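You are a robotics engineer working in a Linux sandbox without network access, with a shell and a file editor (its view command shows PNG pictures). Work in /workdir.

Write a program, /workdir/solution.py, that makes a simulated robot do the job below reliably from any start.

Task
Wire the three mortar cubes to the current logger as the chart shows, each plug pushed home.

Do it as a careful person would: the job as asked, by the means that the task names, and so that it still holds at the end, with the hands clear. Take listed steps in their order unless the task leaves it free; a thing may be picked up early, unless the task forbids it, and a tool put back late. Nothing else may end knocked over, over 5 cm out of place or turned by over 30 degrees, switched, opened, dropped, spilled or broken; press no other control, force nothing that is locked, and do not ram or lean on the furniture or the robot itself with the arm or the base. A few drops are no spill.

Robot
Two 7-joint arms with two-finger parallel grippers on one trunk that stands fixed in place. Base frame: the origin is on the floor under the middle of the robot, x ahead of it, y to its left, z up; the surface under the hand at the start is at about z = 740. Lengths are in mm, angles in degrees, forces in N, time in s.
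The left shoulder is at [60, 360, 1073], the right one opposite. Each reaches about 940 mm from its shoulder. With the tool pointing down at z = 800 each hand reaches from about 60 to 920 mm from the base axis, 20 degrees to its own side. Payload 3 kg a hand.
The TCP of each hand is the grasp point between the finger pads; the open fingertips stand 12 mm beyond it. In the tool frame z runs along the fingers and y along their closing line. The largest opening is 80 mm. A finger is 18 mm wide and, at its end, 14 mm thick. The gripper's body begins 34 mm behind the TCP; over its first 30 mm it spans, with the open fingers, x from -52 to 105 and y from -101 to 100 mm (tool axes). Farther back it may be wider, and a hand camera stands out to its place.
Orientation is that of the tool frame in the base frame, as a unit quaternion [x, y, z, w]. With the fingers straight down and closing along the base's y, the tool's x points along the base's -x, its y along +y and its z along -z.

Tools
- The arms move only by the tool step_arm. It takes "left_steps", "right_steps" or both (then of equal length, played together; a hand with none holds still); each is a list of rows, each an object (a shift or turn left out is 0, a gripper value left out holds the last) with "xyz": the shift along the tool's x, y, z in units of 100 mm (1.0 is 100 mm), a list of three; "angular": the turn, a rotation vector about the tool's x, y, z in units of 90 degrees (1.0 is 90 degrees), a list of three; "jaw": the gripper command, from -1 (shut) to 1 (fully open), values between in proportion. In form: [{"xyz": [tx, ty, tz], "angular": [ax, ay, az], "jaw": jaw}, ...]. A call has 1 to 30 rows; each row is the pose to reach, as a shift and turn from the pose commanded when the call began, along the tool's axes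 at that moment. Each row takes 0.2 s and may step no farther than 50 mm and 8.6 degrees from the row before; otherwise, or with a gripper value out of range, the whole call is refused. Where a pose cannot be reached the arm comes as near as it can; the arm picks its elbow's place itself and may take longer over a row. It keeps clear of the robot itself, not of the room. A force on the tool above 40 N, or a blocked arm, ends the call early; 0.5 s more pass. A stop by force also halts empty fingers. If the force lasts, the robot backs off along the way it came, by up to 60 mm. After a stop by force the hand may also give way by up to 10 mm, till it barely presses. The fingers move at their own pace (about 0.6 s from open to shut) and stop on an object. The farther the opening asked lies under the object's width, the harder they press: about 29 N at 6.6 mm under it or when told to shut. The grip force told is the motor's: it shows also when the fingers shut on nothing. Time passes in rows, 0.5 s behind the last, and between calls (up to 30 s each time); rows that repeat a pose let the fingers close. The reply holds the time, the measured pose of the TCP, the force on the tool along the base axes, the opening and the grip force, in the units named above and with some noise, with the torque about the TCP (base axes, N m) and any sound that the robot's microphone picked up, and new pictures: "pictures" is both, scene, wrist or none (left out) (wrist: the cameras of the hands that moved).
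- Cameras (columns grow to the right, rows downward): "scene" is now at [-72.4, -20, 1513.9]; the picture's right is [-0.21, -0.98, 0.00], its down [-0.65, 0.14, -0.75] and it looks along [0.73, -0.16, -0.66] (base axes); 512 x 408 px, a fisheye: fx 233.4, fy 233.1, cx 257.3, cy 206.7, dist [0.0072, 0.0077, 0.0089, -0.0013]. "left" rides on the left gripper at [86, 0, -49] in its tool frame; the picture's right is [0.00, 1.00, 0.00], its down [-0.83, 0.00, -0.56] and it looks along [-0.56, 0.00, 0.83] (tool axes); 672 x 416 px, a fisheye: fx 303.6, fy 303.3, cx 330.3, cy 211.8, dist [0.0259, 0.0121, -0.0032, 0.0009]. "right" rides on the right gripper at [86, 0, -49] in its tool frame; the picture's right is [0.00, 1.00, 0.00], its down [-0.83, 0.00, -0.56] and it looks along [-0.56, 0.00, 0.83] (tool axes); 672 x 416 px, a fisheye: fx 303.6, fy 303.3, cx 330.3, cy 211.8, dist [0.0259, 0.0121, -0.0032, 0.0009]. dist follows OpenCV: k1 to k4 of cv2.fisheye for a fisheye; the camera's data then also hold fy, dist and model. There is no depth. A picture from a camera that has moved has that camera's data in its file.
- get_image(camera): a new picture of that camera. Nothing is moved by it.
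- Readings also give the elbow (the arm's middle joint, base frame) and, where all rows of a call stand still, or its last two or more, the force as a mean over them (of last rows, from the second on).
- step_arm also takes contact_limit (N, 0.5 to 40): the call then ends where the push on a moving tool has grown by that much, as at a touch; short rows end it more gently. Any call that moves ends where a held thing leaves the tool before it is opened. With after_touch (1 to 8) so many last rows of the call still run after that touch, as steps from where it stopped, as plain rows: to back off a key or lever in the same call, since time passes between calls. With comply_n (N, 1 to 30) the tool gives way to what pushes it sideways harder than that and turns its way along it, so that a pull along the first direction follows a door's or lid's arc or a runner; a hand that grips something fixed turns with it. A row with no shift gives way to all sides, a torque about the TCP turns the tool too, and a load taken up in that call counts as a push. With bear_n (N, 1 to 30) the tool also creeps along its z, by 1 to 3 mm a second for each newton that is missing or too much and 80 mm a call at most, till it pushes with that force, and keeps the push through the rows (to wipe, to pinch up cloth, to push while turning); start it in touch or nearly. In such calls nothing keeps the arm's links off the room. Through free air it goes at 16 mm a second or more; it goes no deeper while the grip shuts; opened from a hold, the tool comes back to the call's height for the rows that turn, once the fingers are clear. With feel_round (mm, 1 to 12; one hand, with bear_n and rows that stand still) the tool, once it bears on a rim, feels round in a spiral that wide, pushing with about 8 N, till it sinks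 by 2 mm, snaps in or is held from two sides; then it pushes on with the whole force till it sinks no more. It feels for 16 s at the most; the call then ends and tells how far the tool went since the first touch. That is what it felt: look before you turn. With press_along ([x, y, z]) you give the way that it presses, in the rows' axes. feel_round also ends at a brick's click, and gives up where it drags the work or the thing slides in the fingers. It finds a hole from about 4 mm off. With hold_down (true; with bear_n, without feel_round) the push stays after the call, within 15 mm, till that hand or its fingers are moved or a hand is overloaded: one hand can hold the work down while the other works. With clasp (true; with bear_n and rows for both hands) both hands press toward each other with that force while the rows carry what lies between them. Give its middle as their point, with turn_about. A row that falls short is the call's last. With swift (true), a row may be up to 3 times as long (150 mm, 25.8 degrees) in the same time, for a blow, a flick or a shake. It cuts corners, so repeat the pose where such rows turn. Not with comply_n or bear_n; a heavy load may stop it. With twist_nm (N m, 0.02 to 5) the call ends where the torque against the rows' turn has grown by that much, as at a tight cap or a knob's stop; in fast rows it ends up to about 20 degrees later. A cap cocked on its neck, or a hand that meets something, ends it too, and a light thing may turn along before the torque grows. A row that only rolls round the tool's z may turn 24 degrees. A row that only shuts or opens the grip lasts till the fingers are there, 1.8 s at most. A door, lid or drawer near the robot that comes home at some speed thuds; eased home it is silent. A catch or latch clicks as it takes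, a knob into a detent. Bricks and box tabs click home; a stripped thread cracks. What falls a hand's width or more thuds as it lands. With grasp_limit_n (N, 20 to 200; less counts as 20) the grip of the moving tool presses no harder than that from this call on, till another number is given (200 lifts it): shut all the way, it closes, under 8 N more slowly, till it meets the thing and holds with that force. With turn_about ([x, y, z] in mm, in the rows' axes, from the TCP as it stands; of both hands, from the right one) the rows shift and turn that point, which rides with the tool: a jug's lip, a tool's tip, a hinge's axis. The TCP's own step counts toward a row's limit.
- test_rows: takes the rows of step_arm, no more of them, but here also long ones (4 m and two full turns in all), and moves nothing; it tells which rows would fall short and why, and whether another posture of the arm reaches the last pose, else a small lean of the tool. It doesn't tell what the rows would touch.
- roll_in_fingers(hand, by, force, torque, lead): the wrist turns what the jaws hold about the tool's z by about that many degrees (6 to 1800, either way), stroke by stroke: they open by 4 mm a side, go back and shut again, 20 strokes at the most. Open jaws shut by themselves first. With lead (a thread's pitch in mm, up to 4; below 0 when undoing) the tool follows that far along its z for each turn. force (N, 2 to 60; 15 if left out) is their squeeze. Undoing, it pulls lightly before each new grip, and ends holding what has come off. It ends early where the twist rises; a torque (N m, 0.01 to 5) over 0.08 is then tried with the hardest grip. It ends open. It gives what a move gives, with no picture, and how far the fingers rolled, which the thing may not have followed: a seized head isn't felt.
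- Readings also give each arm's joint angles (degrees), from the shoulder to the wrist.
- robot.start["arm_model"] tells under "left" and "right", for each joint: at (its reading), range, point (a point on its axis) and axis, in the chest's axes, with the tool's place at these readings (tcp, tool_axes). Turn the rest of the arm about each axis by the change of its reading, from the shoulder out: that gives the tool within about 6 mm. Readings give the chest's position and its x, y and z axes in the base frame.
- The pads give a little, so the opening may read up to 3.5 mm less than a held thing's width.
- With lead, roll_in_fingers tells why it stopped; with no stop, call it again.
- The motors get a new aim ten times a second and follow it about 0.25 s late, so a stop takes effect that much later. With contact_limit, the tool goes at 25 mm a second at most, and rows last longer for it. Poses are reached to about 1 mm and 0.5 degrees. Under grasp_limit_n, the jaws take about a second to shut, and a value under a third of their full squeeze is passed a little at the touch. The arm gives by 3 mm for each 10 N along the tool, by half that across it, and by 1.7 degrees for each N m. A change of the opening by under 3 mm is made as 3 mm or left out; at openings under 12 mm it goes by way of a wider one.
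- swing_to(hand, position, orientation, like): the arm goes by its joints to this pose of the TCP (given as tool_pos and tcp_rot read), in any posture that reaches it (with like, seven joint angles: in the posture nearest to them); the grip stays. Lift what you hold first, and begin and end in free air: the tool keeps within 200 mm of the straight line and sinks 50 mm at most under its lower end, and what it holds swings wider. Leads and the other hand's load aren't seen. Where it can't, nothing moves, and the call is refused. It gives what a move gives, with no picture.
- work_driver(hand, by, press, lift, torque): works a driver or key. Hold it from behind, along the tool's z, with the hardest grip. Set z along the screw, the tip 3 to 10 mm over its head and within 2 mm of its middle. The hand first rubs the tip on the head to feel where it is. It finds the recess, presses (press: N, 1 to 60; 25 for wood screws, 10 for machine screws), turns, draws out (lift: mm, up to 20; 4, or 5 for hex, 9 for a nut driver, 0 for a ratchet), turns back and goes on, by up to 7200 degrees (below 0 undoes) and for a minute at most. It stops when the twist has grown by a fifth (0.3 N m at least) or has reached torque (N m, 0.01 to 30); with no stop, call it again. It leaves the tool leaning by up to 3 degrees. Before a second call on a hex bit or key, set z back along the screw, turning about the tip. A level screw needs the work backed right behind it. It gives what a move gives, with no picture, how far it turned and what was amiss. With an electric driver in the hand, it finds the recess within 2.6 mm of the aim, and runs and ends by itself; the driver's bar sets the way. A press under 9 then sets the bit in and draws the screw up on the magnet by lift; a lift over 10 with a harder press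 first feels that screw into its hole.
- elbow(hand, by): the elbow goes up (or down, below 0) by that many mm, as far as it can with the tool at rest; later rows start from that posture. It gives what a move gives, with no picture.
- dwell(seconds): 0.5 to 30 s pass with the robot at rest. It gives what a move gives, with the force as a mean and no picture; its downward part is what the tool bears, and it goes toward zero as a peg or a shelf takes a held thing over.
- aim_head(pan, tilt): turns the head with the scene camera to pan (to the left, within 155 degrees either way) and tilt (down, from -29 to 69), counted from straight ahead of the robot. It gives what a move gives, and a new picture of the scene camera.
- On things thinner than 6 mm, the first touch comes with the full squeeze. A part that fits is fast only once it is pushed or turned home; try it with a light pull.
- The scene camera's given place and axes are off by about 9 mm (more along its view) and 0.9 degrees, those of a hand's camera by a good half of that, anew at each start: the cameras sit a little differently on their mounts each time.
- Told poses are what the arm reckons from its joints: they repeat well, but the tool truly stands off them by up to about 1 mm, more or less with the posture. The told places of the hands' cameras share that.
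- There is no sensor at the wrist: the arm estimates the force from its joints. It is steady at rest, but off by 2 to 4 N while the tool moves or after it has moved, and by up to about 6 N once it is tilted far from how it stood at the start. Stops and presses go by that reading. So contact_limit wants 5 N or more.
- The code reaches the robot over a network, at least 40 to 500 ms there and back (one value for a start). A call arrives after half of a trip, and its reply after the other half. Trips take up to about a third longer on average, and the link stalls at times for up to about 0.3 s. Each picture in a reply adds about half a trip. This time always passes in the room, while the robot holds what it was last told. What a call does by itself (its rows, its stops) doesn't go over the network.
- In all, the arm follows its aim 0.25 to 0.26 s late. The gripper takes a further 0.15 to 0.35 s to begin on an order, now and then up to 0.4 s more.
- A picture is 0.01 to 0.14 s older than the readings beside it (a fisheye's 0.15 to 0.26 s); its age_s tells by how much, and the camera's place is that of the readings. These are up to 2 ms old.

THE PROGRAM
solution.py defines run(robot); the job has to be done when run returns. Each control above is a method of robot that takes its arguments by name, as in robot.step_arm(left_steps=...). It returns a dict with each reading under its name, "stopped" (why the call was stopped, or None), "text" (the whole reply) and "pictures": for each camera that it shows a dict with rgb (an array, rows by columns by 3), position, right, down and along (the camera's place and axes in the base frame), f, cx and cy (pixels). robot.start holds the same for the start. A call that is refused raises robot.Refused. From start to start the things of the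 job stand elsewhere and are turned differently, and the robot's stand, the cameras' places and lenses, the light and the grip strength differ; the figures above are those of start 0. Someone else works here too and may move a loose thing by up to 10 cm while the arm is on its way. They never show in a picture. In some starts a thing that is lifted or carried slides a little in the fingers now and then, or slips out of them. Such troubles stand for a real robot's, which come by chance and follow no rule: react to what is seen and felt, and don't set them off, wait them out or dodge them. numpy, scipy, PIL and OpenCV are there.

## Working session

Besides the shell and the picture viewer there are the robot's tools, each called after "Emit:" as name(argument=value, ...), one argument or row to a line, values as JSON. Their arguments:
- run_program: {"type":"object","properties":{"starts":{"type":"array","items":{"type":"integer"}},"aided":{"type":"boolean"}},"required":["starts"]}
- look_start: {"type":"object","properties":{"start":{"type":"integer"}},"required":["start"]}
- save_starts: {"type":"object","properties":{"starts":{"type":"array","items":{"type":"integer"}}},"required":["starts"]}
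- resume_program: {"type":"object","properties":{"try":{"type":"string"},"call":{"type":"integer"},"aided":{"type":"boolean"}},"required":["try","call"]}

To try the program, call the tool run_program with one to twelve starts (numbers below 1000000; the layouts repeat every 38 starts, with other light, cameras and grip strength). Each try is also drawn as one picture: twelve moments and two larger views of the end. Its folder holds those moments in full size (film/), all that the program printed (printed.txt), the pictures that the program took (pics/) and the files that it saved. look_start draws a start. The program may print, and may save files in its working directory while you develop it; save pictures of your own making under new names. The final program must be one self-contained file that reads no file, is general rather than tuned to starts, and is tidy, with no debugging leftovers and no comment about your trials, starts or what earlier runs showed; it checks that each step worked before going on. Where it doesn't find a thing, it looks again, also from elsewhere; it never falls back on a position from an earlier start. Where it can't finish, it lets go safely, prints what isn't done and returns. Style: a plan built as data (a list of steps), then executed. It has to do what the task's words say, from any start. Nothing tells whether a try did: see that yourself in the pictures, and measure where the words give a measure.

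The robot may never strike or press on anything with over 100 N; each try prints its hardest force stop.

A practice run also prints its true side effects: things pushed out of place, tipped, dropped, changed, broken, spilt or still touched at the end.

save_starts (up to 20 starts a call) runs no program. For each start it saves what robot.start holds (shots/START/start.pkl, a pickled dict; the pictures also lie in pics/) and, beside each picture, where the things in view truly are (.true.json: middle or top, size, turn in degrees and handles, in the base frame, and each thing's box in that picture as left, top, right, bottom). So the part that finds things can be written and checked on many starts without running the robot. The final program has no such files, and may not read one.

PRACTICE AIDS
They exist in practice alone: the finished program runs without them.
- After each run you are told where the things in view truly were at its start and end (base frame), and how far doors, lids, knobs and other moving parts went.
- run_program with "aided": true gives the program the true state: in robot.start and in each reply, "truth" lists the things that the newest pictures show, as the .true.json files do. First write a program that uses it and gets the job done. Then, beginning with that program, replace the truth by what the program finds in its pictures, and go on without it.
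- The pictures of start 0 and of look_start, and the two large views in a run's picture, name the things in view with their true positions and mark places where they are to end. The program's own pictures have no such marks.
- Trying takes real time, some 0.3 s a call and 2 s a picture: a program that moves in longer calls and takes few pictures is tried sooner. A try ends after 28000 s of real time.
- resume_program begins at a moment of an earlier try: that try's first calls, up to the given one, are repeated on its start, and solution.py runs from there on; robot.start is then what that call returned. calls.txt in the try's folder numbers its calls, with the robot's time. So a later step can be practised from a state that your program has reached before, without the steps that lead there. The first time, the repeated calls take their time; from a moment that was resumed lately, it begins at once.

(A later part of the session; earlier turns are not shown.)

```bash
cd /workdir; wc -l src/*.py dev/dbg.py; cat src/a_head.py src/b_rig.py
```

```text
   120 src/a_head.py
   187 src/b_rig.py
   247 src/c_sockets.py
   272 src/d_plugs.py
    83 src/e_chart.py
   155 src/f_grips.py
   676 src/g_job.py
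    86 src/h_plan.py
    45 dev/dbg.py
  1871 total
import collections
import contextlib
import functools
import itertools
import math

import cv2
import numpy as np
from scipy import ndimage, optimize
from scipy.spatial.transform import Rotation

HANDS = ("left", "right")
SIDE = {"left": 1.0, "right": -1.0}
TABLE_Z = 740.0
UP = np.array([0.0, 0.0, 1.0])


class Setback(Exception):
    """Something that kept a step from being done this time."""


# ---------------------------------------------------------------- geometry

def unit(v):
    v = np.asarray(v, float)
    return v / np.maximum(np.linalg.norm(v, axis=-1, keepdims=True), 1e-9)


def heading(yaw):
    """The level direction that is turned by yaw degrees from the base's x."""
    return np.array([math.cos(math.radians(yaw)), math.sin(math.radians(yaw)), 0.0])


def yaw_of(v):
    return math.degrees(math.atan2(v[1], v[0]))


def wrap(angle):
    return (angle + 180.0) % 360.0 - 180.0


def tool_axes(yaw=0.0, tilt=0.0, roll=0.0):
    """Fingers down, facing along yaw with the camera behind; tilt puts the fingertips ahead."""
    return Rotation.from_euler("ZYX", [yaw, -tilt, roll], degrees=True).as_matrix() @ np.diag([-1.0, 1.0, -1.0])


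def angles_of(axes):
    yaw, pitch, roll = Rotation.from_matrix(axes @ np.diag([-1.0, 1.0, -1.0])).as_euler("ZYX", degrees=True)
    return np.array([yaw, -pitch, roll])


class View:
    """A fisheye picture with its camera; mount is the correction of the camera's seat (mm, radians)."""

    def __init__(self, data, hand=None, mount=None):
        self.hand = hand
        self.rgb = np.ascontiguousarray(data["rgb"])
        u, _, v = np.linalg.svd(np.array([data["right"], data["down"], data["along"]], float).T)
        self.told = (np.array(data["position"], float), u @ v)
        self.f = np.array([data["f"], data["fy"]], float)
        self.c = np.array([data["cx"], data["cy"]], float)
        self.k = np.array(data["dist"], float)
        self.seat(np.zeros(6) if mount is None else mount)

    def seat(self, mount):
        position, axes = self.told
        self.position = position + axes @ mount[:3]
        self.axes = axes @ Rotation.from_rotvec(mount[3:]).as_matrix()

    def rings(self):
        return find_rings(self)

    def _stretch(self, angle):
        a = angle * angle
        return 1 + a * (self.k[0] + a * (self.k[1] + a * (self.k[2] + a * self.k[3])))

    def project(self, points):
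        q = (np.asarray(points, float) - self.position) @ self.axes
        radius = np.maximum(np.hypot(q[..., 0], q[..., 1]), 1e-9)
        angle = np.arctan2(radius, q[..., 2])
        return q[..., :2] * (angle * self._stretch(angle) / radius)[..., None] * self.f + self.c

    def ray(self, pixels):
        m = (np.asarray(pixels, float) - self.c) / self.f
        bent = np.maximum(np.linalg.norm(m, axis=-1), 1e-9)
        angle = bent
        for _ in range(8):
            angle = bent / self._stretch(angle)
        return np.concatenate([m * (np.sin(angle) / bent)[..., None], np.cos(angle)[..., None]], -1) @ self.axes.T

    def meet(self, pixels, point, normal):
        """Where the pixels' rays meet a plane."""
        rays = self.ray(pixels)
        return self.position + rays * (((point - self.position) @ normal) / (rays @ normal))[..., None]

    def inside(self, pixels, margin=2.0):
        height, width = self.rgb.shape[:2]
        x, y = pixels[..., 0], pixels[..., 1]
        in_circle = np.hypot(x - self.c[0], y - self.c[1]) < 0.5 * width - 12.0
        return in_circle & (x > margin) & (y > margin) & (x < width - 1 - margin) & (y < height - 1 - margin)

    def behind_fingers(self, points):
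        """Whether points lie in the part of the picture that the hand's own fingers can cover."""
        pixels = self.project(points) - self.c
        aside = np.abs(pixels[..., 0])
        return (pixels[..., 1] > 78.0 + 1.4 * np.maximum(aside - 190.0, 0.0))

    def sample(self, points):
        """The colours seen at a 2-D array of points, and which of the points are in the picture."""
        pixels = self.project(points).astype(np.float32)
        colours = cv2.remap(self.rgb.astype(np.float32), pixels[..., 0], pixels[..., 1], cv2.INTER_LINEAR,
                            borderMode=cv2.BORDER_REPLICATE)
        return colours, self.inside(pixels)


def grid(origin, row_step, column_step, rows, columns):
    return (np.asarray(origin, float) + np.arange(rows)[:, None, None] * np.asarray(row_step, float)
            + np.arange(columns)[None, :, None] * np.asarray(column_step, float))


# ---------------------------------------------------------------- motion

REACH = 711.0                   # from the shoulder to the wrist, a little short of stretched
WRIST_BACK, WRIST_ASIDE = 207.0, 88.0       # the wrist's place behind the TCP and off the tool's axis
WRIST_MIDDLE = -45.0            # of the last joint's range
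WRIST_EASY = 150.0              # how far it turns from there without help from the elbow


class Rig:
    """The robot with its latest readings; poses are (position, (yaw, tilt, roll)) in the base frame."""

    def __init__(self, robot):
        self.robot = robot
        self.state = robot.start
        self.mount = {hand: np.zeros(6) for hand in HANDS}
        self.shoulder = {hand: np.add(robot.start["chest position"], robot.start["arm_model"][hand]["point"][1])
                         for hand in HANDS}
        self.aim = {hand: (self.position(hand), self.axes(hand)) for hand in HANDS}
        self.snaps = 0

    def call(self, name, **arguments):
        reply = getattr(self.robot, name)(**arguments)
        if "left_tool_pos" in reply:
            self.state = reply
        self.snaps += "snap" in str(reply.get("heard"))
        return reply

    def position(self, hand):
        return np.array(self.state[hand + "_tool_pos"], float)

    def axes(self, hand):
        return Rotation.from_quat(self.state[hand + "_tcp_rot"]).as_matrix()

    def bearing(self, hand, position):
        return yaw_of(position - self.shoulder[hand])

    def angles(self, hand):
        """The commanded yaw, tilt and roll, with the yaw counted as far round as the wrist has turned."""
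        position, axes = self.aim[hand]
        angles = angles_of(axes)
        turned = self.bearing(hand, position) + SIDE[hand] * self.state[hand + "_joint angles"][6]
        angles[0] = turned + wrap(angles[0] - turned)
        return angles

    def wrist_yaw(self, hand, position, yaw):
        """The count of a yaw that lies nearest to the wrist's range."""
        middle = self.bearing(hand, position) + SIDE[hand] * WRIST_MIDDLE
        return middle + wrap(yaw - middle)

    def strain(self, hand, position, yaw):
        """By how many degrees the elbow has to help the wrist to this yaw."""
        return max(abs(wrap(yaw - self.bearing(hand, position) - SIDE[hand] * WRIST_MIDDLE)) - WRIST_EASY, 0.0)

    def spare_reach(self, hand, position, angles):
        along = tool_axes(*angles)[:, 2]
        arm = position - WRIST_BACK * along - self.shoulder[hand]
        wrist = arm - WRIST_ASIDE * unit(arm - (arm @ along) * along)
        return REACH - np.linalg.norm(wrist) - 2.0 * self.strain(hand, position, angles[0])

    def within_reach(self, hand, position, angles):
        """The position, drawn toward the shoulder as far as is needed."""
        short = max(10.0 - self.spare_reach(hand, position, angles), 0.0)
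        return position - short * heading(self.bearing(hand, position))

    def width(self, hand):
        return float(self.state[hand + "_gripper_width"])

    def force(self, hand):
        return np.array(self.state[hand + "_contact_force"], float)

    def _poses(self, paths, step):
        """Poses a row apart along the hands' paths, leg by leg together; what is None stays as it was."""
        now = {hand: (self.aim[hand][0], self.angles(hand)) for hand in paths}
        poses = {hand: [] for hand in paths}
        for leg in itertools.zip_longest(*paths.values(), fillvalue=(None, None)):
            goals = {hand: [old if new is None else np.asarray(new, float) for old, new in zip(now[hand], goal)]
                     for hand, goal in zip(paths, leg)}
            count = max(max(1, math.ceil(np.linalg.norm(goals[hand][0] - now[hand][0]) / step),
                            math.ceil(np.linalg.norm(goals[hand][1] - now[hand][1]) / 7.5)) for hand in paths)
            for hand, share in itertools.product(paths, np.arange(1, count + 1) / count):
                position, angles = (old + share * (new - old) for old, new in zip(now[hand], goals[hand]))
                poses[hand].append((position, tool_axes(*angles)))
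            now = goals
        return poses

    def _rows(self, hand, poses, opening):
        position, axes = self.aim[hand]
        rows = [{"xyz": ((goal - position) @ axes / 100.0).tolist(),
                 "angular": (Rotation.from_matrix(axes.T @ turned).as_rotvec(degrees=True) / 90.0).tolist()}
                for goal, turned in poses]
        return rows if opening is None else [dict(row, jaw=opening / 40.0 - 1.0) for row in rows]

    def _follow(self, hand, pose, lost):
        """Keeps track of the commanded pose, which rows count from, leaning on the measured one."""
        position, axes = pose
        share = 1.0 if lost else 0.3 if np.linalg.norm(self.force(hand)) < 5.0 else 0.0
        if share and np.linalg.norm(self.position(hand) - position) > 3.0:
            share = 1.0
        slip = Rotation.from_matrix(axes.T @ self.axes(hand)).as_rotvec()
        self.aim[hand] = (position + share * (self.position(hand) - position),
                          axes @ Rotation.from_rotvec(share * slip).as_matrix())

    def go(self, paths, step=42.0, opening=None, rest=0, look=False, **options):
        """Moves one or both hands along their paths, then rests for some rows; gives the last reply.

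        A move that feels its way may end early; any other has to arrive."""
        poses = self._poses(paths, step)
        count = max(map(len, poses.values())) + rest + (1 if look else 0)
        poses = {hand: some + some[-1:] * (count - len(some)) for hand, some in poses.items()}
        turning = any(turn is not None for path in paths.values() for _, turn in path)
        size = 22 if turning else 30
        at_rest = {hand: self.force(hand) for hand in paths}
        limit = options.pop("contact_limit", None)
        for first in range(0, count, size):
            if limit:
                borne = max(np.linalg.norm(self.force(hand) - at_rest[hand]) for hand in paths)
                options["contact_limit"] = max(limit - float(borne), 5.0)
            part = {hand: some[first:first + size] for hand, some in poses.items()}
            rows = {hand + "_steps": self._rows(hand, some, opening) for hand, some in part.items()}
            pictures = "wrist" if look and first + size >= count else "none"
            reply = self.call("step_arm", pictures=pictures, **rows, **options)
            short = "out of reach" in reply["text"]
            ended = reply["stopped"] or short and any(np.linalg.norm(self.position(hand) - some[-1][0]) > 7.0
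                                                      for hand, some in part.items())
            for hand, some in part.items():
                self._follow(hand, some[-1], lost=reply["stopped"] or short or "bear_n" in options)
            if ended and not (reply["stopped"] and options):
                raise Setback(reply["stopped"] or "a place was out of reach")
            if ended:
                break
        return reply

    def swing(self, hand, position, angles):
        """Goes through free air by the joints, which puts the elbow into the arm's upright plane."""
        first, axes = -SIDE[hand] * self.bearing(hand, position), tool_axes(*angles)
        like = [first, 0.0, 0.0, 120.0, 0.0, 60.0, first + SIDE[hand] * self.wrist_yaw(hand, position, angles[0])]
        try:
            reply = self.call("swing_to", hand=hand, position=[float(value) for value in position],
                              orientation=Rotation.from_matrix(axes).as_quat().tolist(), like=like)
            self._follow(hand, (np.array(position, float), axes), lost=reply["stopped"])
        except self.robot.Refused as refusal:
            note(" swing refused", hand, position, refusal)
            self.move(hand, position, angles)

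    def haul(self, hand, position, angles=None, limit=5.0):
        """Moves slowly, ready to stop; goes on after a passing tug, and gives False where it is held again."""
        stops = []
        while self.move(hand, position, angles, step=18.0, contact_limit=limit)["stopped"]:
            here = self.position(hand)
            note("  tug", here, self.force(hand), "to", np.array(position), "call", len(LOG))
            if len(stops) > 8 or sum(np.linalg.norm(here - stop) < 15.0 for stop in stops) > 1:
                return False
            stops.append(here)
        return True

    def move(self, hand, position=None, angles=None, **options):
        return self.go({hand: [(position, angles)]}, **options)

    def shift(self, hand, by, **options):
        return self.move(hand, self.aim[hand][0] + by, **options)

    def jaws(self, hand, opening):
        """Opens or shuts in small steps, since fingers at their full pace strike hard on what they wedge."""
        low, high = sorted((self.width(hand), opening))
        stages = sorted((width for width in range(5, 36, 3) if low + 3 <= width <= high - 3), reverse=opening == low)
        rows = [{"jaw": width / 40.0 - 1.0} for width in stages + [opening] for _ in range(2)]
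        reply = self.call("step_arm", pictures="none", **{hand + "_steps": rows})
        self._follow(hand, self.aim[hand], lost=reply["stopped"])
        if reply["stopped"]:
            raise Setback(reply["stopped"])

    def press(self, hand, along, force, rows, **options):
        """Lets the tool creep along a direction till it bears with that force."""
        along = (unit(along) @ self.aim[hand][1]).tolist()
        return self.move(hand, rest=rows - 1, bear_n=force, press_along=along, **options)

    def view(self, hand, reply=None):
        if reply is None or hand not in reply["pictures"]:
            reply = self.call("get_image", camera=hand)
        return View(reply["pictures"][hand], hand, self.mount[hand])

    def look(self, poses, **options):
        """Brings hands to their poses and gives their cameras' views."""
        reply = self.go({hand: [pose] for hand, pose in poses.items()}, look=True, **options)
        return [self.view(hand, reply) for hand in poses]
```

```bash
cd /workdir; cat src/g_job.py
```

```text
# ---------------------------------------------------------------- the bench

TRAVEL_Z = 905.0                # fingertips pass over everything at this height of the TCP
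VIEW_Z = 1000.0
OPEN = 80.0
AJAR = 22.0                     # an opening that lets go of a plug and spares its neighbours


class Bench:
    """What is known of the things and the leads, and how the hands get about to look at them."""

    def __init__(self, robot):
        self.rig = Rig(robot)
        self.things, self.cubes, self.logger = [], [], None
        self.leads, self.ends, self.links = [], [], []
        self.plans, self.edge, self.scanned = [], None, False
        self.fronts = []            # views of the things' faces
        self.ghosts = []            # what looked like a plug from afar, but not from near
        self.checked = []           # the things whose plugs were seen to be in since a lead was last moved

    # ---- getting about

    def parked(self, hand):
        return np.array([390.0, 400.0 * SIDE[hand], 1060.0])

    def rise(self):
        """Lifts the hands that are down among the things."""
        low = [hand for hand in HANDS if self.rig.aim[hand][0][2] < TRAVEL_Z - 10]
        if low:
            self.rig.go({hand: [((*self.rig.aim[hand][0][:2], TRAVEL_Z), None)] for hand in low})

    def swing(self, hand, position, angles):
        """Takes a hand to a place high over the bench."""
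        here = self.rig.aim[hand][0]
        if here[2] < VIEW_Z - 50:
            self.rig.move(hand, (*here[:2], VIEW_Z - 40))
        self.rig.swing(hand, position, angles)

    def park(self, hand):
        if np.linalg.norm(self.rig.aim[hand][0] - self.parked(hand)) > 20:
            self.swing(hand, self.parked(hand), (0, 0, 0))

    def visit(self, hand, position, angles, opening=OPEN, look=True):
        """Brings one hand to a pose in free air, with the other out of its way, and looks from there."""
        rig = self.rig
        self.rise()
        self.park(HANDS[hand == "left"])
        angles = (rig.wrist_yaw(hand, position, angles[0]), *angles[1:])
        if np.linalg.norm(rig.aim[hand][0] - self.parked(hand)) < 20 or abs(rig.state[hand + "_joint angles"][2]) > 25:
            self.swing(hand, rig.within_reach(hand, np.array([*position[:2], VIEW_Z - 30]), angles), angles)
        path = [((*position[:2], max(position[2], TRAVEL_Z)), angles)] + [(position, None)] * int(position[2] < TRAVEL_Z)
        reply = rig.go({hand: path}, opening=opening, look=look)
        return rig.view(hand, reply) if look else None

    def peer(self, hand, position, angles):
        """A view from a pose, or from as near to it as the hand reaches."""
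        return self.visit(hand, self.rig.within_reach(hand, np.array(position, float), angles), angles)

    def nearest_hand(self, position):
        return min(HANDS, key=lambda hand: np.linalg.norm(position - self.rig.shoulder[hand]))

    def allowed(self, hand, place):
        """Whether a hand can work there with the other one parked."""
        return np.linalg.norm((place - self.parked(HANDS[hand == "left"]))[:2]) > 265

    def withdraw(self):
        self.rise()
        for hand in HANDS:
            self.park(hand)

    # ---- finding the sockets

    def others(self, thing):
        return [other for other in self.things if other is not thing]

    def survey(self):
        """Finds the things by their sockets, and from the same pictures how the hands' cameras sit."""
        rig, views = self.rig, []
        for hand in HANDS:
            self.swing(hand, np.array([480.0, 160.0 * SIDE[hand], 980.0]), (0, 25, 0))
        for x in (480.0, 600.0, 400.0):
            views += rig.look({hand: ((x, 160 * SIDE[hand], 980), (0, 25, 0)) for hand in HANDS})
            if len(pair_groups(views)) >= 4:
                break
        else:
            raise Setback("the sockets were not found")
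        places = np.array([group[0]["places"].mean(0) for group in pair_groups(views)])
        front = np.array([np.median(places[:, 0]), (places[:, 1].min() + places[:, 1].max()) / 2 - 60, TABLE_Z])
        stations = [((120, 40, 150, 0, 0, 0), (120, -260, 150, 0, 0, 0)),
                    ((140, 290, 150, 0, 0, 0), (120, -40, 150, 0, 0, 0)),
                    ((160, 300, 145, -35, 15, 0), (140, -150, 145, 35, 15, 0)),
                    ((140, 180, 150, 35, 0, 0), (140, -180, 150, -35, 0, 0)),
                    ((170, 200, 160, 0, 20, -20), (160, -160, 160, 0, 20, 20))]
        for aside in (0.0, 50.0, -50.0):
            for station in stations:
                views += rig.look({hand: (front + (-back, left + aside, up), angles)
                                   for hand, (back, left, up, *angles) in zip(HANDS, station)})
            groups = [group for group in pair_groups(views) if len(group) > 1]
            if len(groups) >= 6:
                groups = sorted(sorted(groups, key=len)[-6:], key=lambda group: -group[0]["places"][0, 1])
                tracks = [[pair["rings"][k] for pair in group] for group in groups for k in (0, 1)]
                places, rig.mount = adjust(tracks, np.concatenate([group[0]["places"] for group in groups]), rig.mount, 1e3)
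                low = places[:, 2] < (places[:, 2].min() + places[:, 2].max()) / 2
                if low.sum() == 6:
                    places[:, 2] = heights = TABLE_Z + np.where(low, *SOCKET_HEIGHTS)
                    places, rig.mount = adjust(tracks, places, rig.mount, 0.3)
                    places[:, 2] = heights
                    self.logger = Thing(places[low])
                    self.cubes = [Thing(pair) for pair in places[~low].reshape(3, 2, 3)]
                    self.things, self.fronts = [self.logger] + self.cubes, views
                    note("things", [(thing.middle, round(thing.yaw, 1)) for thing in self.things])
                    return
        raise Setback("not all sockets were found")

    def refind(self, thing):
        """Looks where a thing stands now, from other places too; gives the views."""
        wanted, views, plugs, before = thing.free(), [], [], thing.middle
        middle = np.mean([thing.socket(i) for i in wanted], 0) if wanted else thing.middle
        for number, (back, left) in enumerate(((95, 0), (140, 50), (140, -50), (210, 0))):
            views.append(self.peer(self.nearest_hand(middle), (middle[0] - back, middle[1] + left, TRAVEL_Z + 10), (0, 5, 0)))
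            plugs += seated_plugs(views[-1], thing) if any(thing.plugged) else []
            seen = thing.locate(views, self.others(thing), 135.0, plugs if thing.is_logger else ())
            if (len(seen) >= (4 if number < 2 else 3) if thing.is_logger else
                    len(seen) == 2 or thing.square_up(views[-1], min(seen, default=None))):
                thing.backed &= bool(thing.middle[0] > before[0] - 3)
                note(" refound", thing.name, thing.middle, round(thing.yaw, 1), "moved", thing.middle - before, "looks", number + 1, seen)
                return views
        raise Setback(f"{thing.name} was not found again")

    def read_chart(self):
        """Reads the chart, the cubes' letters and the channels' numbers, and so which cube goes to which sockets."""
        logger, chart = self.logger, None
        x, y, _ = logger.middle
        for hand, back, left in (("left", 40, 20), ("right", 40, -40), ("left", 110, 90), ("right", 110, -110)):
            chart = chart or chart_links(self.peer(hand, (x - back, y + left, 1020), (0, 45, 0)), np.array([x + 200, y, 880]))
            letters = spell([names_above(self.fronts, cube, 0.0, 50.0) for cube in self.cubes], LETTERS)
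            digits = spell([names_above(self.fronts, logger, left, 80.0) for left in logger.offsets.reshape(3, 2).mean(1)], DIGITS)
            if chart and letters and digits:
                break
            if not (letters and digits):
                self.fronts = [self.peer(self.nearest_hand(thing.middle), thing.point(-back - 60, left / 2, 110), (0, 10, 0))
                               for thing in self.things]
        else:
            raise Setback("the names could not be read" if chart else "the chart could not be read")
        logger.channels = digits
        for cube, letter in zip(self.cubes, letters):
            cube.name = "cube " + letter
            self.links.append((cube, digits.index(chart[letter])))
        note("links", [(cube.name, digits[pair]) for cube, pair in self.links])

    def ends_in(self, thing):
        return [end for end in self.ends if end["socket"] and end["socket"][0] is thing]

    def check_plugs(self, thing):
        """Looks whether the plugs in a thing are still home; one that has come out is loose again."""
        views = self.refind(thing)
        for end in self.ends_in(thing):
            index = end["socket"][1]
            fits, (x, y, _) = [plug_at(view, thing, index) for view in views], thing.socket(index)
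            for back, left in ((-10, 0), (20, 60), (20, -60)):
                if max(fits)[0] < 0.45:
                    views.append(self.peer(self.nearest_hand(thing.middle), (x - back, y + left, TRAVEL_Z + 20), (0, -10, 0)))
                    fits.append(plug_at(views[-1], thing, index))
            score, out = max(fits)
            note("  check", thing.name, index, np.array([out]), round(score, 2), len(fits), "home", end["home"], "call", len(LOG))
            if score > 0.25:
                end.update(out=out, home=end["home"] and out < 4.0)
            elif thing.ring_shows(views, index):
                thing.plugged[index], self.scanned = False, False
                end.update(socket=None, home=False, snapped=False, stirred=True)
        self.checked.append(thing)

    # ---- finding the leads

    def flatten(self, view, low, high, cell=1.0):
        return Plan(view, low, high, [hull for thing in self.things for hull in thing.hulls()], cell)

    def table_views(self):
        """Plans of the table's two halves as the hands see them from above; then more, from other places."""
        rig, (x, y, _), angles, plans = self.rig, self.logger.middle, (0, -18, 0), []
        self.rise()
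        for back, left in ((120, 0), (80, 70), (80, -70), (190, 0)):
            places = {hand: rig.within_reach(hand, np.array([x - back, y + left + 160 * SIDE[hand], VIEW_Z]), angles) for hand in HANDS}
            for hand in [] if plans else sorted(HANDS, key=lambda hand: rig.aim[hand][0][2]):
                self.swing(hand, places[hand], angles)
            views = rig.look({hand: (places[hand], angles) for hand in HANDS}, opening=OPEN)
            audit_call()
            plans += [self.flatten(view, (x - 390, view.position[1] - 330), (x + 40, view.position[1] + 330)) for view in views]
            self.plans = plans[:2]
            yield plans

    def sighted(self, plans):
        plugs = [dict(plug, score=plug["score"] - 0.0003 * np.linalg.norm((plug["place"] - plan.view.position)[:2]))
                 for plan in plans for plug in find_plugs(plan)]
        return distinct([plug for plug in plugs if plug["score"] > 0.75 or not any(overlap(plug, ghost) for ghost in self.ghosts)])

    def find_leads(self):
        """Finds the twelve plugs and which of them belong together."""
        for plans in self.table_views():
            plugs = self.sighted(plans)
            sets = [[plug for plug in plugs if plug["colour"] == colour][:6] for colour in COLOURS]
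            if all(len(some) == 6 and some[-1]["score"] > 0.4 for some in sets):
                break
        else:
            raise Setback("not all plugs were found")
        self.scanned = True
        self.edge = max(plan.front_edge() for plan in self.plans)
        note("edge", self.edge)
        for some in sets:
            self.leads += min(pairings(some), key=lambda pairs: sum(unlike(a, b) for a, b in pairs))
        for lead in self.leads:
            for end, partner in (lead, lead[::-1]):
                end.update(partner=partner, socket=None, home=False, snapped=False, out=0.0, misses=0,
                           seen=True, stirred=False, sent=None, tries=[])
                self.ends.append(end)
        audit(self)

    def scan(self, wanted):
        """Looks where the loose plugs lie now; looks from other places too if the wanted one does not show."""
        if self.scanned and wanted["seen"]:
            return
        loose = [end for end in self.ends if end["socket"] is None]
        for plans in self.table_views():
            found = follow(loose, self.sighted(plans))
            if any(end is wanted and plug for end, plug in zip(loose, found)):
                break
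        for end, plug in zip(loose, found):
            end["seen"] = plug is not None
            if plug:
                end.update(plug, stirred=False, sent=None, tries=end["tries"] if apart(end, plug) < 15 else [])
        self.scanned = True
        audit(self)
        for thing in self.things:
            if thing.gap(wanted["place"]) < 110 and thing.free() and not thing.shows([plan.view for plan in plans]):
                note(" not shown", thing.name)
                self.refind(thing)

    def inspect(self, hand, end):
        """Looks straight down on a plug from near; gives the plan, or None if no plug shows there."""
        place = end["place"]
        view = self.peer(hand, (place[0] + 72, place[1], TRAVEL_Z), (0, -14, 0))
        plan = self.flatten(view, place[:2] - (300, 300), place[:2] + (140, 300), 0.7)
        plug = refine_plug(plan, end["colour"], place, end["yaw"])
        if plug["score"] < 0.4:
            nearby = find_plugs(self.flatten(view, place[:2] - 60, place[:2] + 60, 0.7))
            plug = max([plug] + [p for p in nearby if p["colour"] == end["colour"] and apart(p, end) < 22], key=lambda p: p["score"])
        note(" inspect", round(plug["score"], 2), "off", plug["place"] - place, round(wrap(plug["yaw"] - end["yaw"]), 1))
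        if plug["score"] < 0.3:
            self.ghosts.append({"place": place, "yaw": end["yaw"]})
            end["stirred"] = end["partner"]["stirred"] = True
            return None
        end.update(plug)
        return plan

    def seek(self, end):
        """Finds a plug that does not show by the cable from the lead's other end; gives the plan and that cable."""
        partner, x = end["partner"], self.logger.middle[0]
        if partner["socket"]:
            thing, index = partner["socket"]
            partner = dict(partner, place=thing.point(-BODY_LENGTH / 2, thing.offsets[index]), yaw=thing.yaw)
        sought = [spot for kind, spot in end["tries"] if kind == "seek"]
        position = np.array([x - 90, (partner["place"][1] + end["place"][1]) / 2 + (0, 60, -60)[len(sought) % 3], VIEW_Z])
        view = self.peer(self.nearest_hand(position), position, (0, -18, 0))
        plan = self.flatten(view, (x - 420, view.position[1] - 450), (x + 40, view.position[1] + 450))
        taken = [other["place"] for other in self.ends if other is not end and other["seen"] and not other["socket"]]
< truncated lines 268-436 >
...break
        self.hover(hand, grip)
        above = self.set_down(hand, grip.position)
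        note(" rake", grip.spot, grip.angles[1], "touch", round(above, 1), "way", round(way))
        self.send(end, after.spot, end["yaw"])
        rig.shift(hand, 0.6 * UP)
        rig.haul(hand, rig.aim[hand][0] - (way + 12, 0, 0), limit=6.0)
        rig.go({hand: [(rig.aim[hand][0] + (6, 0, 2), None), (rig.aim[hand][0] + (6, 0, 50), None)]}, step=15)

    def draw_out(self, hand, end, grip, hands):
        """Pinches a plug's cable, draws the plug out from under what lies on it, and lays it on a bare spot."""
        rig = self.rig
        self.hover(hand, grip)
        above = self.set_down(hand, grip.position)
        rig.shift(hand, 0.3 * UP)
        rig.jaws(hand, 0.0)
        on_cone = grip.length < BODY_LENGTH / 2 + CONE_LENGTH + FINGER_WIDTH / 2 + 2
        note(" draw out", round(grip.length), "touch", round(above, 1), "width", rig.width(hand))
        if not 0.3 < rig.width(hand) < (10.5 if on_cone else 4.5):
            self.let_go(hand, grip.opening)
            raise Setback("a cable could not be pinched")
        self.hold(hand, end, grip)
        self.lay_down(hands)

    # ---- plugging in

    def approach(self, thing, index, tilt, tip, depth):
        """The TCP's position with the pin's tip that deep in a socket."""
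        return thing.socket(index) + depth * heading(thing.yaw) - tool_axes(thing.yaw, tilt) @ tip

    def glance(self, position=None, angles=None, **options):
        """Moves the held plug and looks; keeps what shows between the fingers."""
        rig, hand = self.rig, self.held["hand"]
        view = rig.view(hand, rig.move(hand, position, angles, look=True, **options))
        sheet = view.sample(rig.position(hand) + SHEET @ rig.axes(hand).T)[0]
        self.held.setdefault("sheets", []).append(sheet / np.percentile(view.rgb, 75))
        return view

    def line_up(self, thing, index, tilt, tip):
        """Brings the held plug before its socket; sees that this is where it was, and that the plug still sits true."""
        rig, hand, end = self.rig, self.held["hand"], self.held["end"]
        over, was = self.approach(thing, index, tilt, tip, -60.0), thing.socket(index)
        angles, views = (rig.wrist_yaw(hand, over, thing.yaw), tilt, 0), []
        side = math.copysign(30.0, over[1] - end["partner"]["place"][1])
        self.bring((*rig.aim[hand][0][:2], TRAVEL_Z - 20))
        for left in (-side, side):
            self.send(end, over, thing.yaw)
            self.bring((over[0], over[1] + left, TRAVEL_Z), angles)
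            views.append(self.glance())
            seen = thing.locate(views, self.others(thing), 14.0)
            if index in seen and len(seen) >= min(len(thing.free()), 2):
                break
        note(" lined up", seen, thing.socket(index) - was, round(thing.yaw, 1), "w", rig.width(hand), "F", rig.force(hand), "side", left == side)
        if not 8.5 < rig.width(hand) < 12.5:
            raise Setback("a plug slipped from the fingers")
        if not seen:
            self.lay_down(HANDS)
            self.refind(thing)
            raise Setback(f"{thing.name} was not where it had been seen")
        before = self.approach(thing, index, tilt, tip, -30.0)
        self.glance((*before[:2], TRAVEL_Z - 25), (rig.wrist_yaw(hand, before, thing.yaw), tilt, 0), step=20)
        eye = (self.glance(before, step=20).position - rig.position(hand)) @ rig.axes(hand)
        pitch, raised = held_plug(self.held["sheets"], eye, end["colour"], tip, tilt)
        note(" held", pitch, round(raised, 1), "call", len(LOG))
        pickle.dump((self.held["sheets"], eye, end["colour"], tip, tilt), open(f"held_{len(LOG)}.pkl", "wb"))
        if (abs(pitch) > 12.0 or abs(raised) > 6.5) and end["misses"] < 2:
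            end["misses"] += 1
            raise Setback("a plug has turned in the fingers")

    def sinks(self, hand, ahead):
        """How far the held plug follows a small move downward; with its pin in a socket it hardly does."""
        rig, start = self.rig, self.rig.position(hand)
        relief = 1.5 + 0.4 * max(-rig.force(hand) @ ahead, 0.0)
        rig.move(hand, start - relief * ahead - 4.5 * UP, step=2.5, rest=1)
        sunk = start[2] - rig.position(hand)[2]
        note("  wiggle", rig.position(hand) - start, rig.force(hand))
        rig.shift(hand, 4.5 * UP, step=3)
        return sunk

    def feel_in(self, thing, index, tilt, tip):
        """Feels the held plug into its socket; gives whether its pin is in, and whether it went in cleanly.

        A thing may give way before a pin that has missed, so depth alone does not show that the pin is in."""
        rig, hand, ahead, snaps = self.rig, self.held["hand"], heading(thing.yaw), self.rig.snaps
        rig.move(hand, self.approach(thing, index, tilt, tip, -11.0), step=8, rest=1)
        reply = rig.press(hand, ahead, FEELING, 10, feel_round=min(4 + 1.5 * self.held["end"]["misses"], 9))
        back, aside, down = (rig.position(hand) + rig.axes(hand) @ tip - thing.socket(index)) @ tool_axes(thing.yaw)
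        turned = abs(angles_of(rig.axes(hand))[1] - tilt)
        note(" feel", 4, np.array([-back, aside, -down]), round(turned, 1), reply.get("heard"), reply.get(f"the {hand} tool went since the first touch"), rig.force(hand), rig.width(hand), str(reply["stopped"])[30:50], "call", len(LOG))
        if rig.snaps > snaps:
            return True, True
        sunk = self.sinks(hand, ahead) if back < -4.0 else math.inf
        return sunk < 3.2, sunk < 1.7 and turned < 2.0 and back < -7.0 and max(abs(aside), abs(down)) < 3.0

    def shove(self, hand, end, shoulder, tilt):
        """Shuts the fingers behind a plug in its socket, slides its thing to the rail and pushes the plug home.

        A plug jams under a push that is not straight, so the hand gives way sideways, and a thing that
        has slid far, and has turned by it, is left to be looked at first. Gives how far the hand went."""
        rig, thing = self.rig, end["socket"][0]
        ahead, snaps = heading(thing.yaw), rig.snaps
        for back in (12.0, 19.0):
            rig.move(hand, shoulder - (back + 0.15 * tilt) * ahead + 6 * UP, step=10)
            rig.move(hand, opening=0.0, rest=3)
            if rig.width(hand) < 6.0:
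                break
            rig.move(hand, opening=AJAR, rest=3)
        start, angles, width = rig.position(hand), (thing.yaw, tilt, 0), rig.width(hand)
        free = itertools.takewhile(lambda way: room(self.others(thing), start + way * ahead, angles, width) > -3
                                   and rig.spare_reach(hand, start + way * ahead, angles) > -10, range(0, 170, 5))
        goal = start + max([*free, 20]) * ahead
        thing.backed = bool(rig.move(hand, goal, step=1.6, contact_limit=SLIDING)["stopped"])
        note(" shove width", width, "went", (rig.position(hand) - start) @ tool_axes(thing.yaw) * (-1, 1, -1), "of", round(np.linalg.norm(goal - start)), "snap", rig.snaps > snaps, "backed", thing.backed, "call", len(LOG))
        for _ in range(2):
            if not (end["home"] or rig.snaps > snaps) and thing.backed and (rig.position(hand) - start) @ ahead < 18.0:
                reply = rig.press(hand, ahead, LATCHING, 12, comply_n=1.0)
                note("  latch", (rig.position(hand) - start) @ tool_axes(thing.yaw) * (-1, 1, -1), angles_of(rig.axes(hand)) - angles, rig.force(hand), "snap", rig.snaps > snaps, reply["stopped"])
                end["home"] = end["snapped"]
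        if rig.snaps > snaps:
            end["home"] = end["snapped"] = True
        rig.move(hand, opening=AJAR, rest=3)
        return rig.position(hand) - start

    def insert(self, end, thing, index, tilt, tip):
        """Plugs the held plug in, lets go of it and sees where that has left the thing."""
        rig, hand = self.rig, self.held["hand"]
        self.line_up(thing, index, tilt, tip)
        ahead, snaps, shift = heading(thing.yaw), rig.snaps, np.zeros(3)
        is_in, clean = self.feel_in(thing, index, tilt, tip)
        pin, snapped = rig.position(hand) + rig.axes(hand) @ tip, rig.snaps > snaps
        thing.plugged[index] = True
        end.update(socket=(thing, index), home=snapped, snapped=snapped, out=5.0, misses=end["misses"] + (not clean))
        if not is_in:
            rig.shift(hand, -45.0 * ahead, step=6)
            self.lay_down(HANDS)
            return self.check_plugs(thing)
        self.held = None
        end.update(place=thing.point(-50, thing.offsets[index]), yaw=thing.yaw, sent=None)
        rig.move(hand, opening=AJAR, rest=3)
        if clean and not (snapped and thing.backed):
            shoulder = np.array([*(pin - (PIN_LENGTH + BODY_LENGTH) * ahead)[:2], thing.middle[2]])
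            shift = self.shove(hand, end, shoulder, tilt)
        rig.shift(hand, 45 * UP, step=15)
        slid = (pin + shift - thing.socket(index)) @ ahead - PIN_LENGTH - 2.5
        note(" slid", round(slid, 1), "home", end["home"], "clean", clean)
        if slid > 5.0 or abs(shift @ heading(thing.yaw + 90)) > 4.0:
            thing.middle = thing.middle + slid * ahead
            if end["home"]:
                self.refind(thing)

    def ways(self, thing, index):
        """The hands and tilts with which a socket can be reached, also once its thing has slid to the rail."""
        place = thing.socket(index) + (self.slide(thing) - 12) * heading(thing.yaw)
        return [(hand, tilt) for hand, tilt in itertools.product(HANDS, TILTS)
                if self.rig.spare_reach(hand, place, (thing.yaw, tilt, 0)) > 0]

    def push_home(self, end):
        """Goes back to a plug that is in its socket and shoves it."""
        rig, (thing, index) = self.rig, end["socket"]
        self.check_plugs(thing)
        if not end["socket"]:
            raise Setback("a plug has come out of its socket")
        ways = sorted(self.ways(thing, index), key=lambda way: way[1])
        if not ways:
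            raise Setback(f"{thing.name} is out of reach")
        (hand, tilt), ahead = ways[0], heading(thing.yaw)
        shoulder = thing.socket(index) - (BODY_LENGTH + max(end["out"], 0.0 if end["home"] else 4.0)) * ahead
        self.visit(hand, shoulder - 14.0 * ahead + 50 * UP, (thing.yaw, tilt, 0), AJAR, look=False)
        thing.middle = thing.middle + max(self.shove(hand, end, shoulder, tilt) @ ahead - 6.0, 0.0) * ahead
        self.scanned = False
        rig.shift(hand, 45 * UP, step=15)
        self.refind(thing)

    def slide(self, thing):
        """How far a thing can be expected to slide before it meets the rail."""
        lines = [other.middle[0] + (0.0 if other.backed else 10.0) for other in self.things]
        return 0.0 if thing.backed else max(lines) - thing.middle[0]

    def in_the_way(self, thing, index):
        """The things that stand so far out that the hand would meet them at this socket."""
        place = thing.socket(index) + (self.slide(thing) * (not thing.is_logger) - 24) * heading(thing.yaw) + 8 * UP
        return [other for other in self.others(thing)
                if not other.backed and room([other], place, (thing.yaw, TILTS[0], 0), AJAR) < -2]

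    def reachable(self, thing, index):
        """Whether all that is in the way of a socket can be pushed back by a plug in it."""
        return all(map(self.ends_in, self.in_the_way(thing, index)))

    def choose(self, plan, end, path, ways):
        """The hand and the grip that promise to get a plug on with the least trouble."""
        rig = self.rig
        seated = [other["socket"][0].socket(other["socket"][1]) for other in self.ends
                  if other["socket"] and other["colour"] == end["colour"]]
        grips = [grip for grip in cable_grips(plan, path) if all(np.linalg.norm(grip.spot - place) > 135 for place in seated)]
        if end["score"] > 0.3:
            grips += plug_grips(plan, end, TILTS)
            if Grip(end["place"], end["yaw"], TILTS[0], AJAR).room(self.things) < 8:
                grips += rakes(plan, end, path)
        options = []
        for grip, hand in itertools.product(grips, HANDS):
            spare = grip.spare_reach(rig, hand)
            if spare > 0 and self.allowed(hand, grip.spot) and grip.spot[0] > self.edge + 5:
                cost = EFFORT[grip.kind] + grip.trouble + self.awkward(hand, grip) + max(60 - spare, 0) / 600
                cost += sum(0.4 + 0.4 * (np.linalg.norm(spot - grip.spot) < 5) for kind, spot in end["tries"] if kind == grip.kind)
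                if grip.kind in ("plug", "move"):
                    cost += grip.angles[1] / 200 + 0.7 * (grip.kind == "plug" and (hand, grip.angles[1]) not in ways)
                options.append((cost, hand, grip))
        for cost, hand, grip in sorted(options, key=lambda option: option[0]):
            if grip.room(self.things) > (2 if grip.kind == "rake" else 4):
                note(" choice", grip.kind, hand, "cost", round(cost, 2), "trouble", round(grip.trouble, 2), "tilt", grip.angles[1], "yaw", round(rig.wrist_yaw(hand, grip.position, grip.angles[0])), "along", round((grip.spot - end["place"]) @ heading(end["yaw"])))
                end["tries"].append((grip.kind, grip.spot))
                return hand, grip
        raise Setback("a plug lies where it cannot be taken")

    def plug_in(self, end, thing, index):
        """Takes one end of a lead to its socket or, where it cannot be taken as it lies, frees it first."""
        if end["socket"]:
            return self.push_home(end)
        for other in self.in_the_way(thing, index):
            if self.ends_in(other):
                return self.push_home(self.ends_in(other)[0])
        self.scan(end)
        note("plug", end["colour"], [e is end for e in self.ends].index(True), end["place"][:2], round(end["yaw"]), "seen", end["seen"], "->", thing.name, index, "t", self.rig.state["t"], "call", len(LOG))
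        ways = self.ways(thing, index)
        if not ways:
            raise Setback("the socket is out of reach")
        hands = {hand for hand, _ in ways}
        takers = sorted(hands, key=lambda hand: self.awkward(hand, Grip(end["place"], end["yaw"], TILTS[0], AJAR)))
        above = end["place"] + (72, 0, TRAVEL_Z - PLUG_Z)
        lookers = [hand for hand in takers if self.rig.spare_reach(hand, above, (0, -14, 0)) > -30 and self.allowed(hand, above)]
        plan = self.inspect((lookers + [self.nearest_hand(end["place"])])[0], end) if end["seen"] else None
        plan, path = (plan, own_cable(plan, end, 420.0)) if plan else self.seek(end)
        hand, grip = self.choose(plan, end, path, ways)
        if grip.kind == "rake":
            return self.rake(hand, end, grip)
        if grip.kind == "cable":
            return self.draw_out(hand, end, grip, hands)
        tip, tilt = self.take(hand, end, grip, plan), grip.angles[1]
        if grip.kind == "plug" and (hand, tilt) in ways:
            return self.insert(end, thing, index, tilt, tip)
        return self.lay_down(hands)
```

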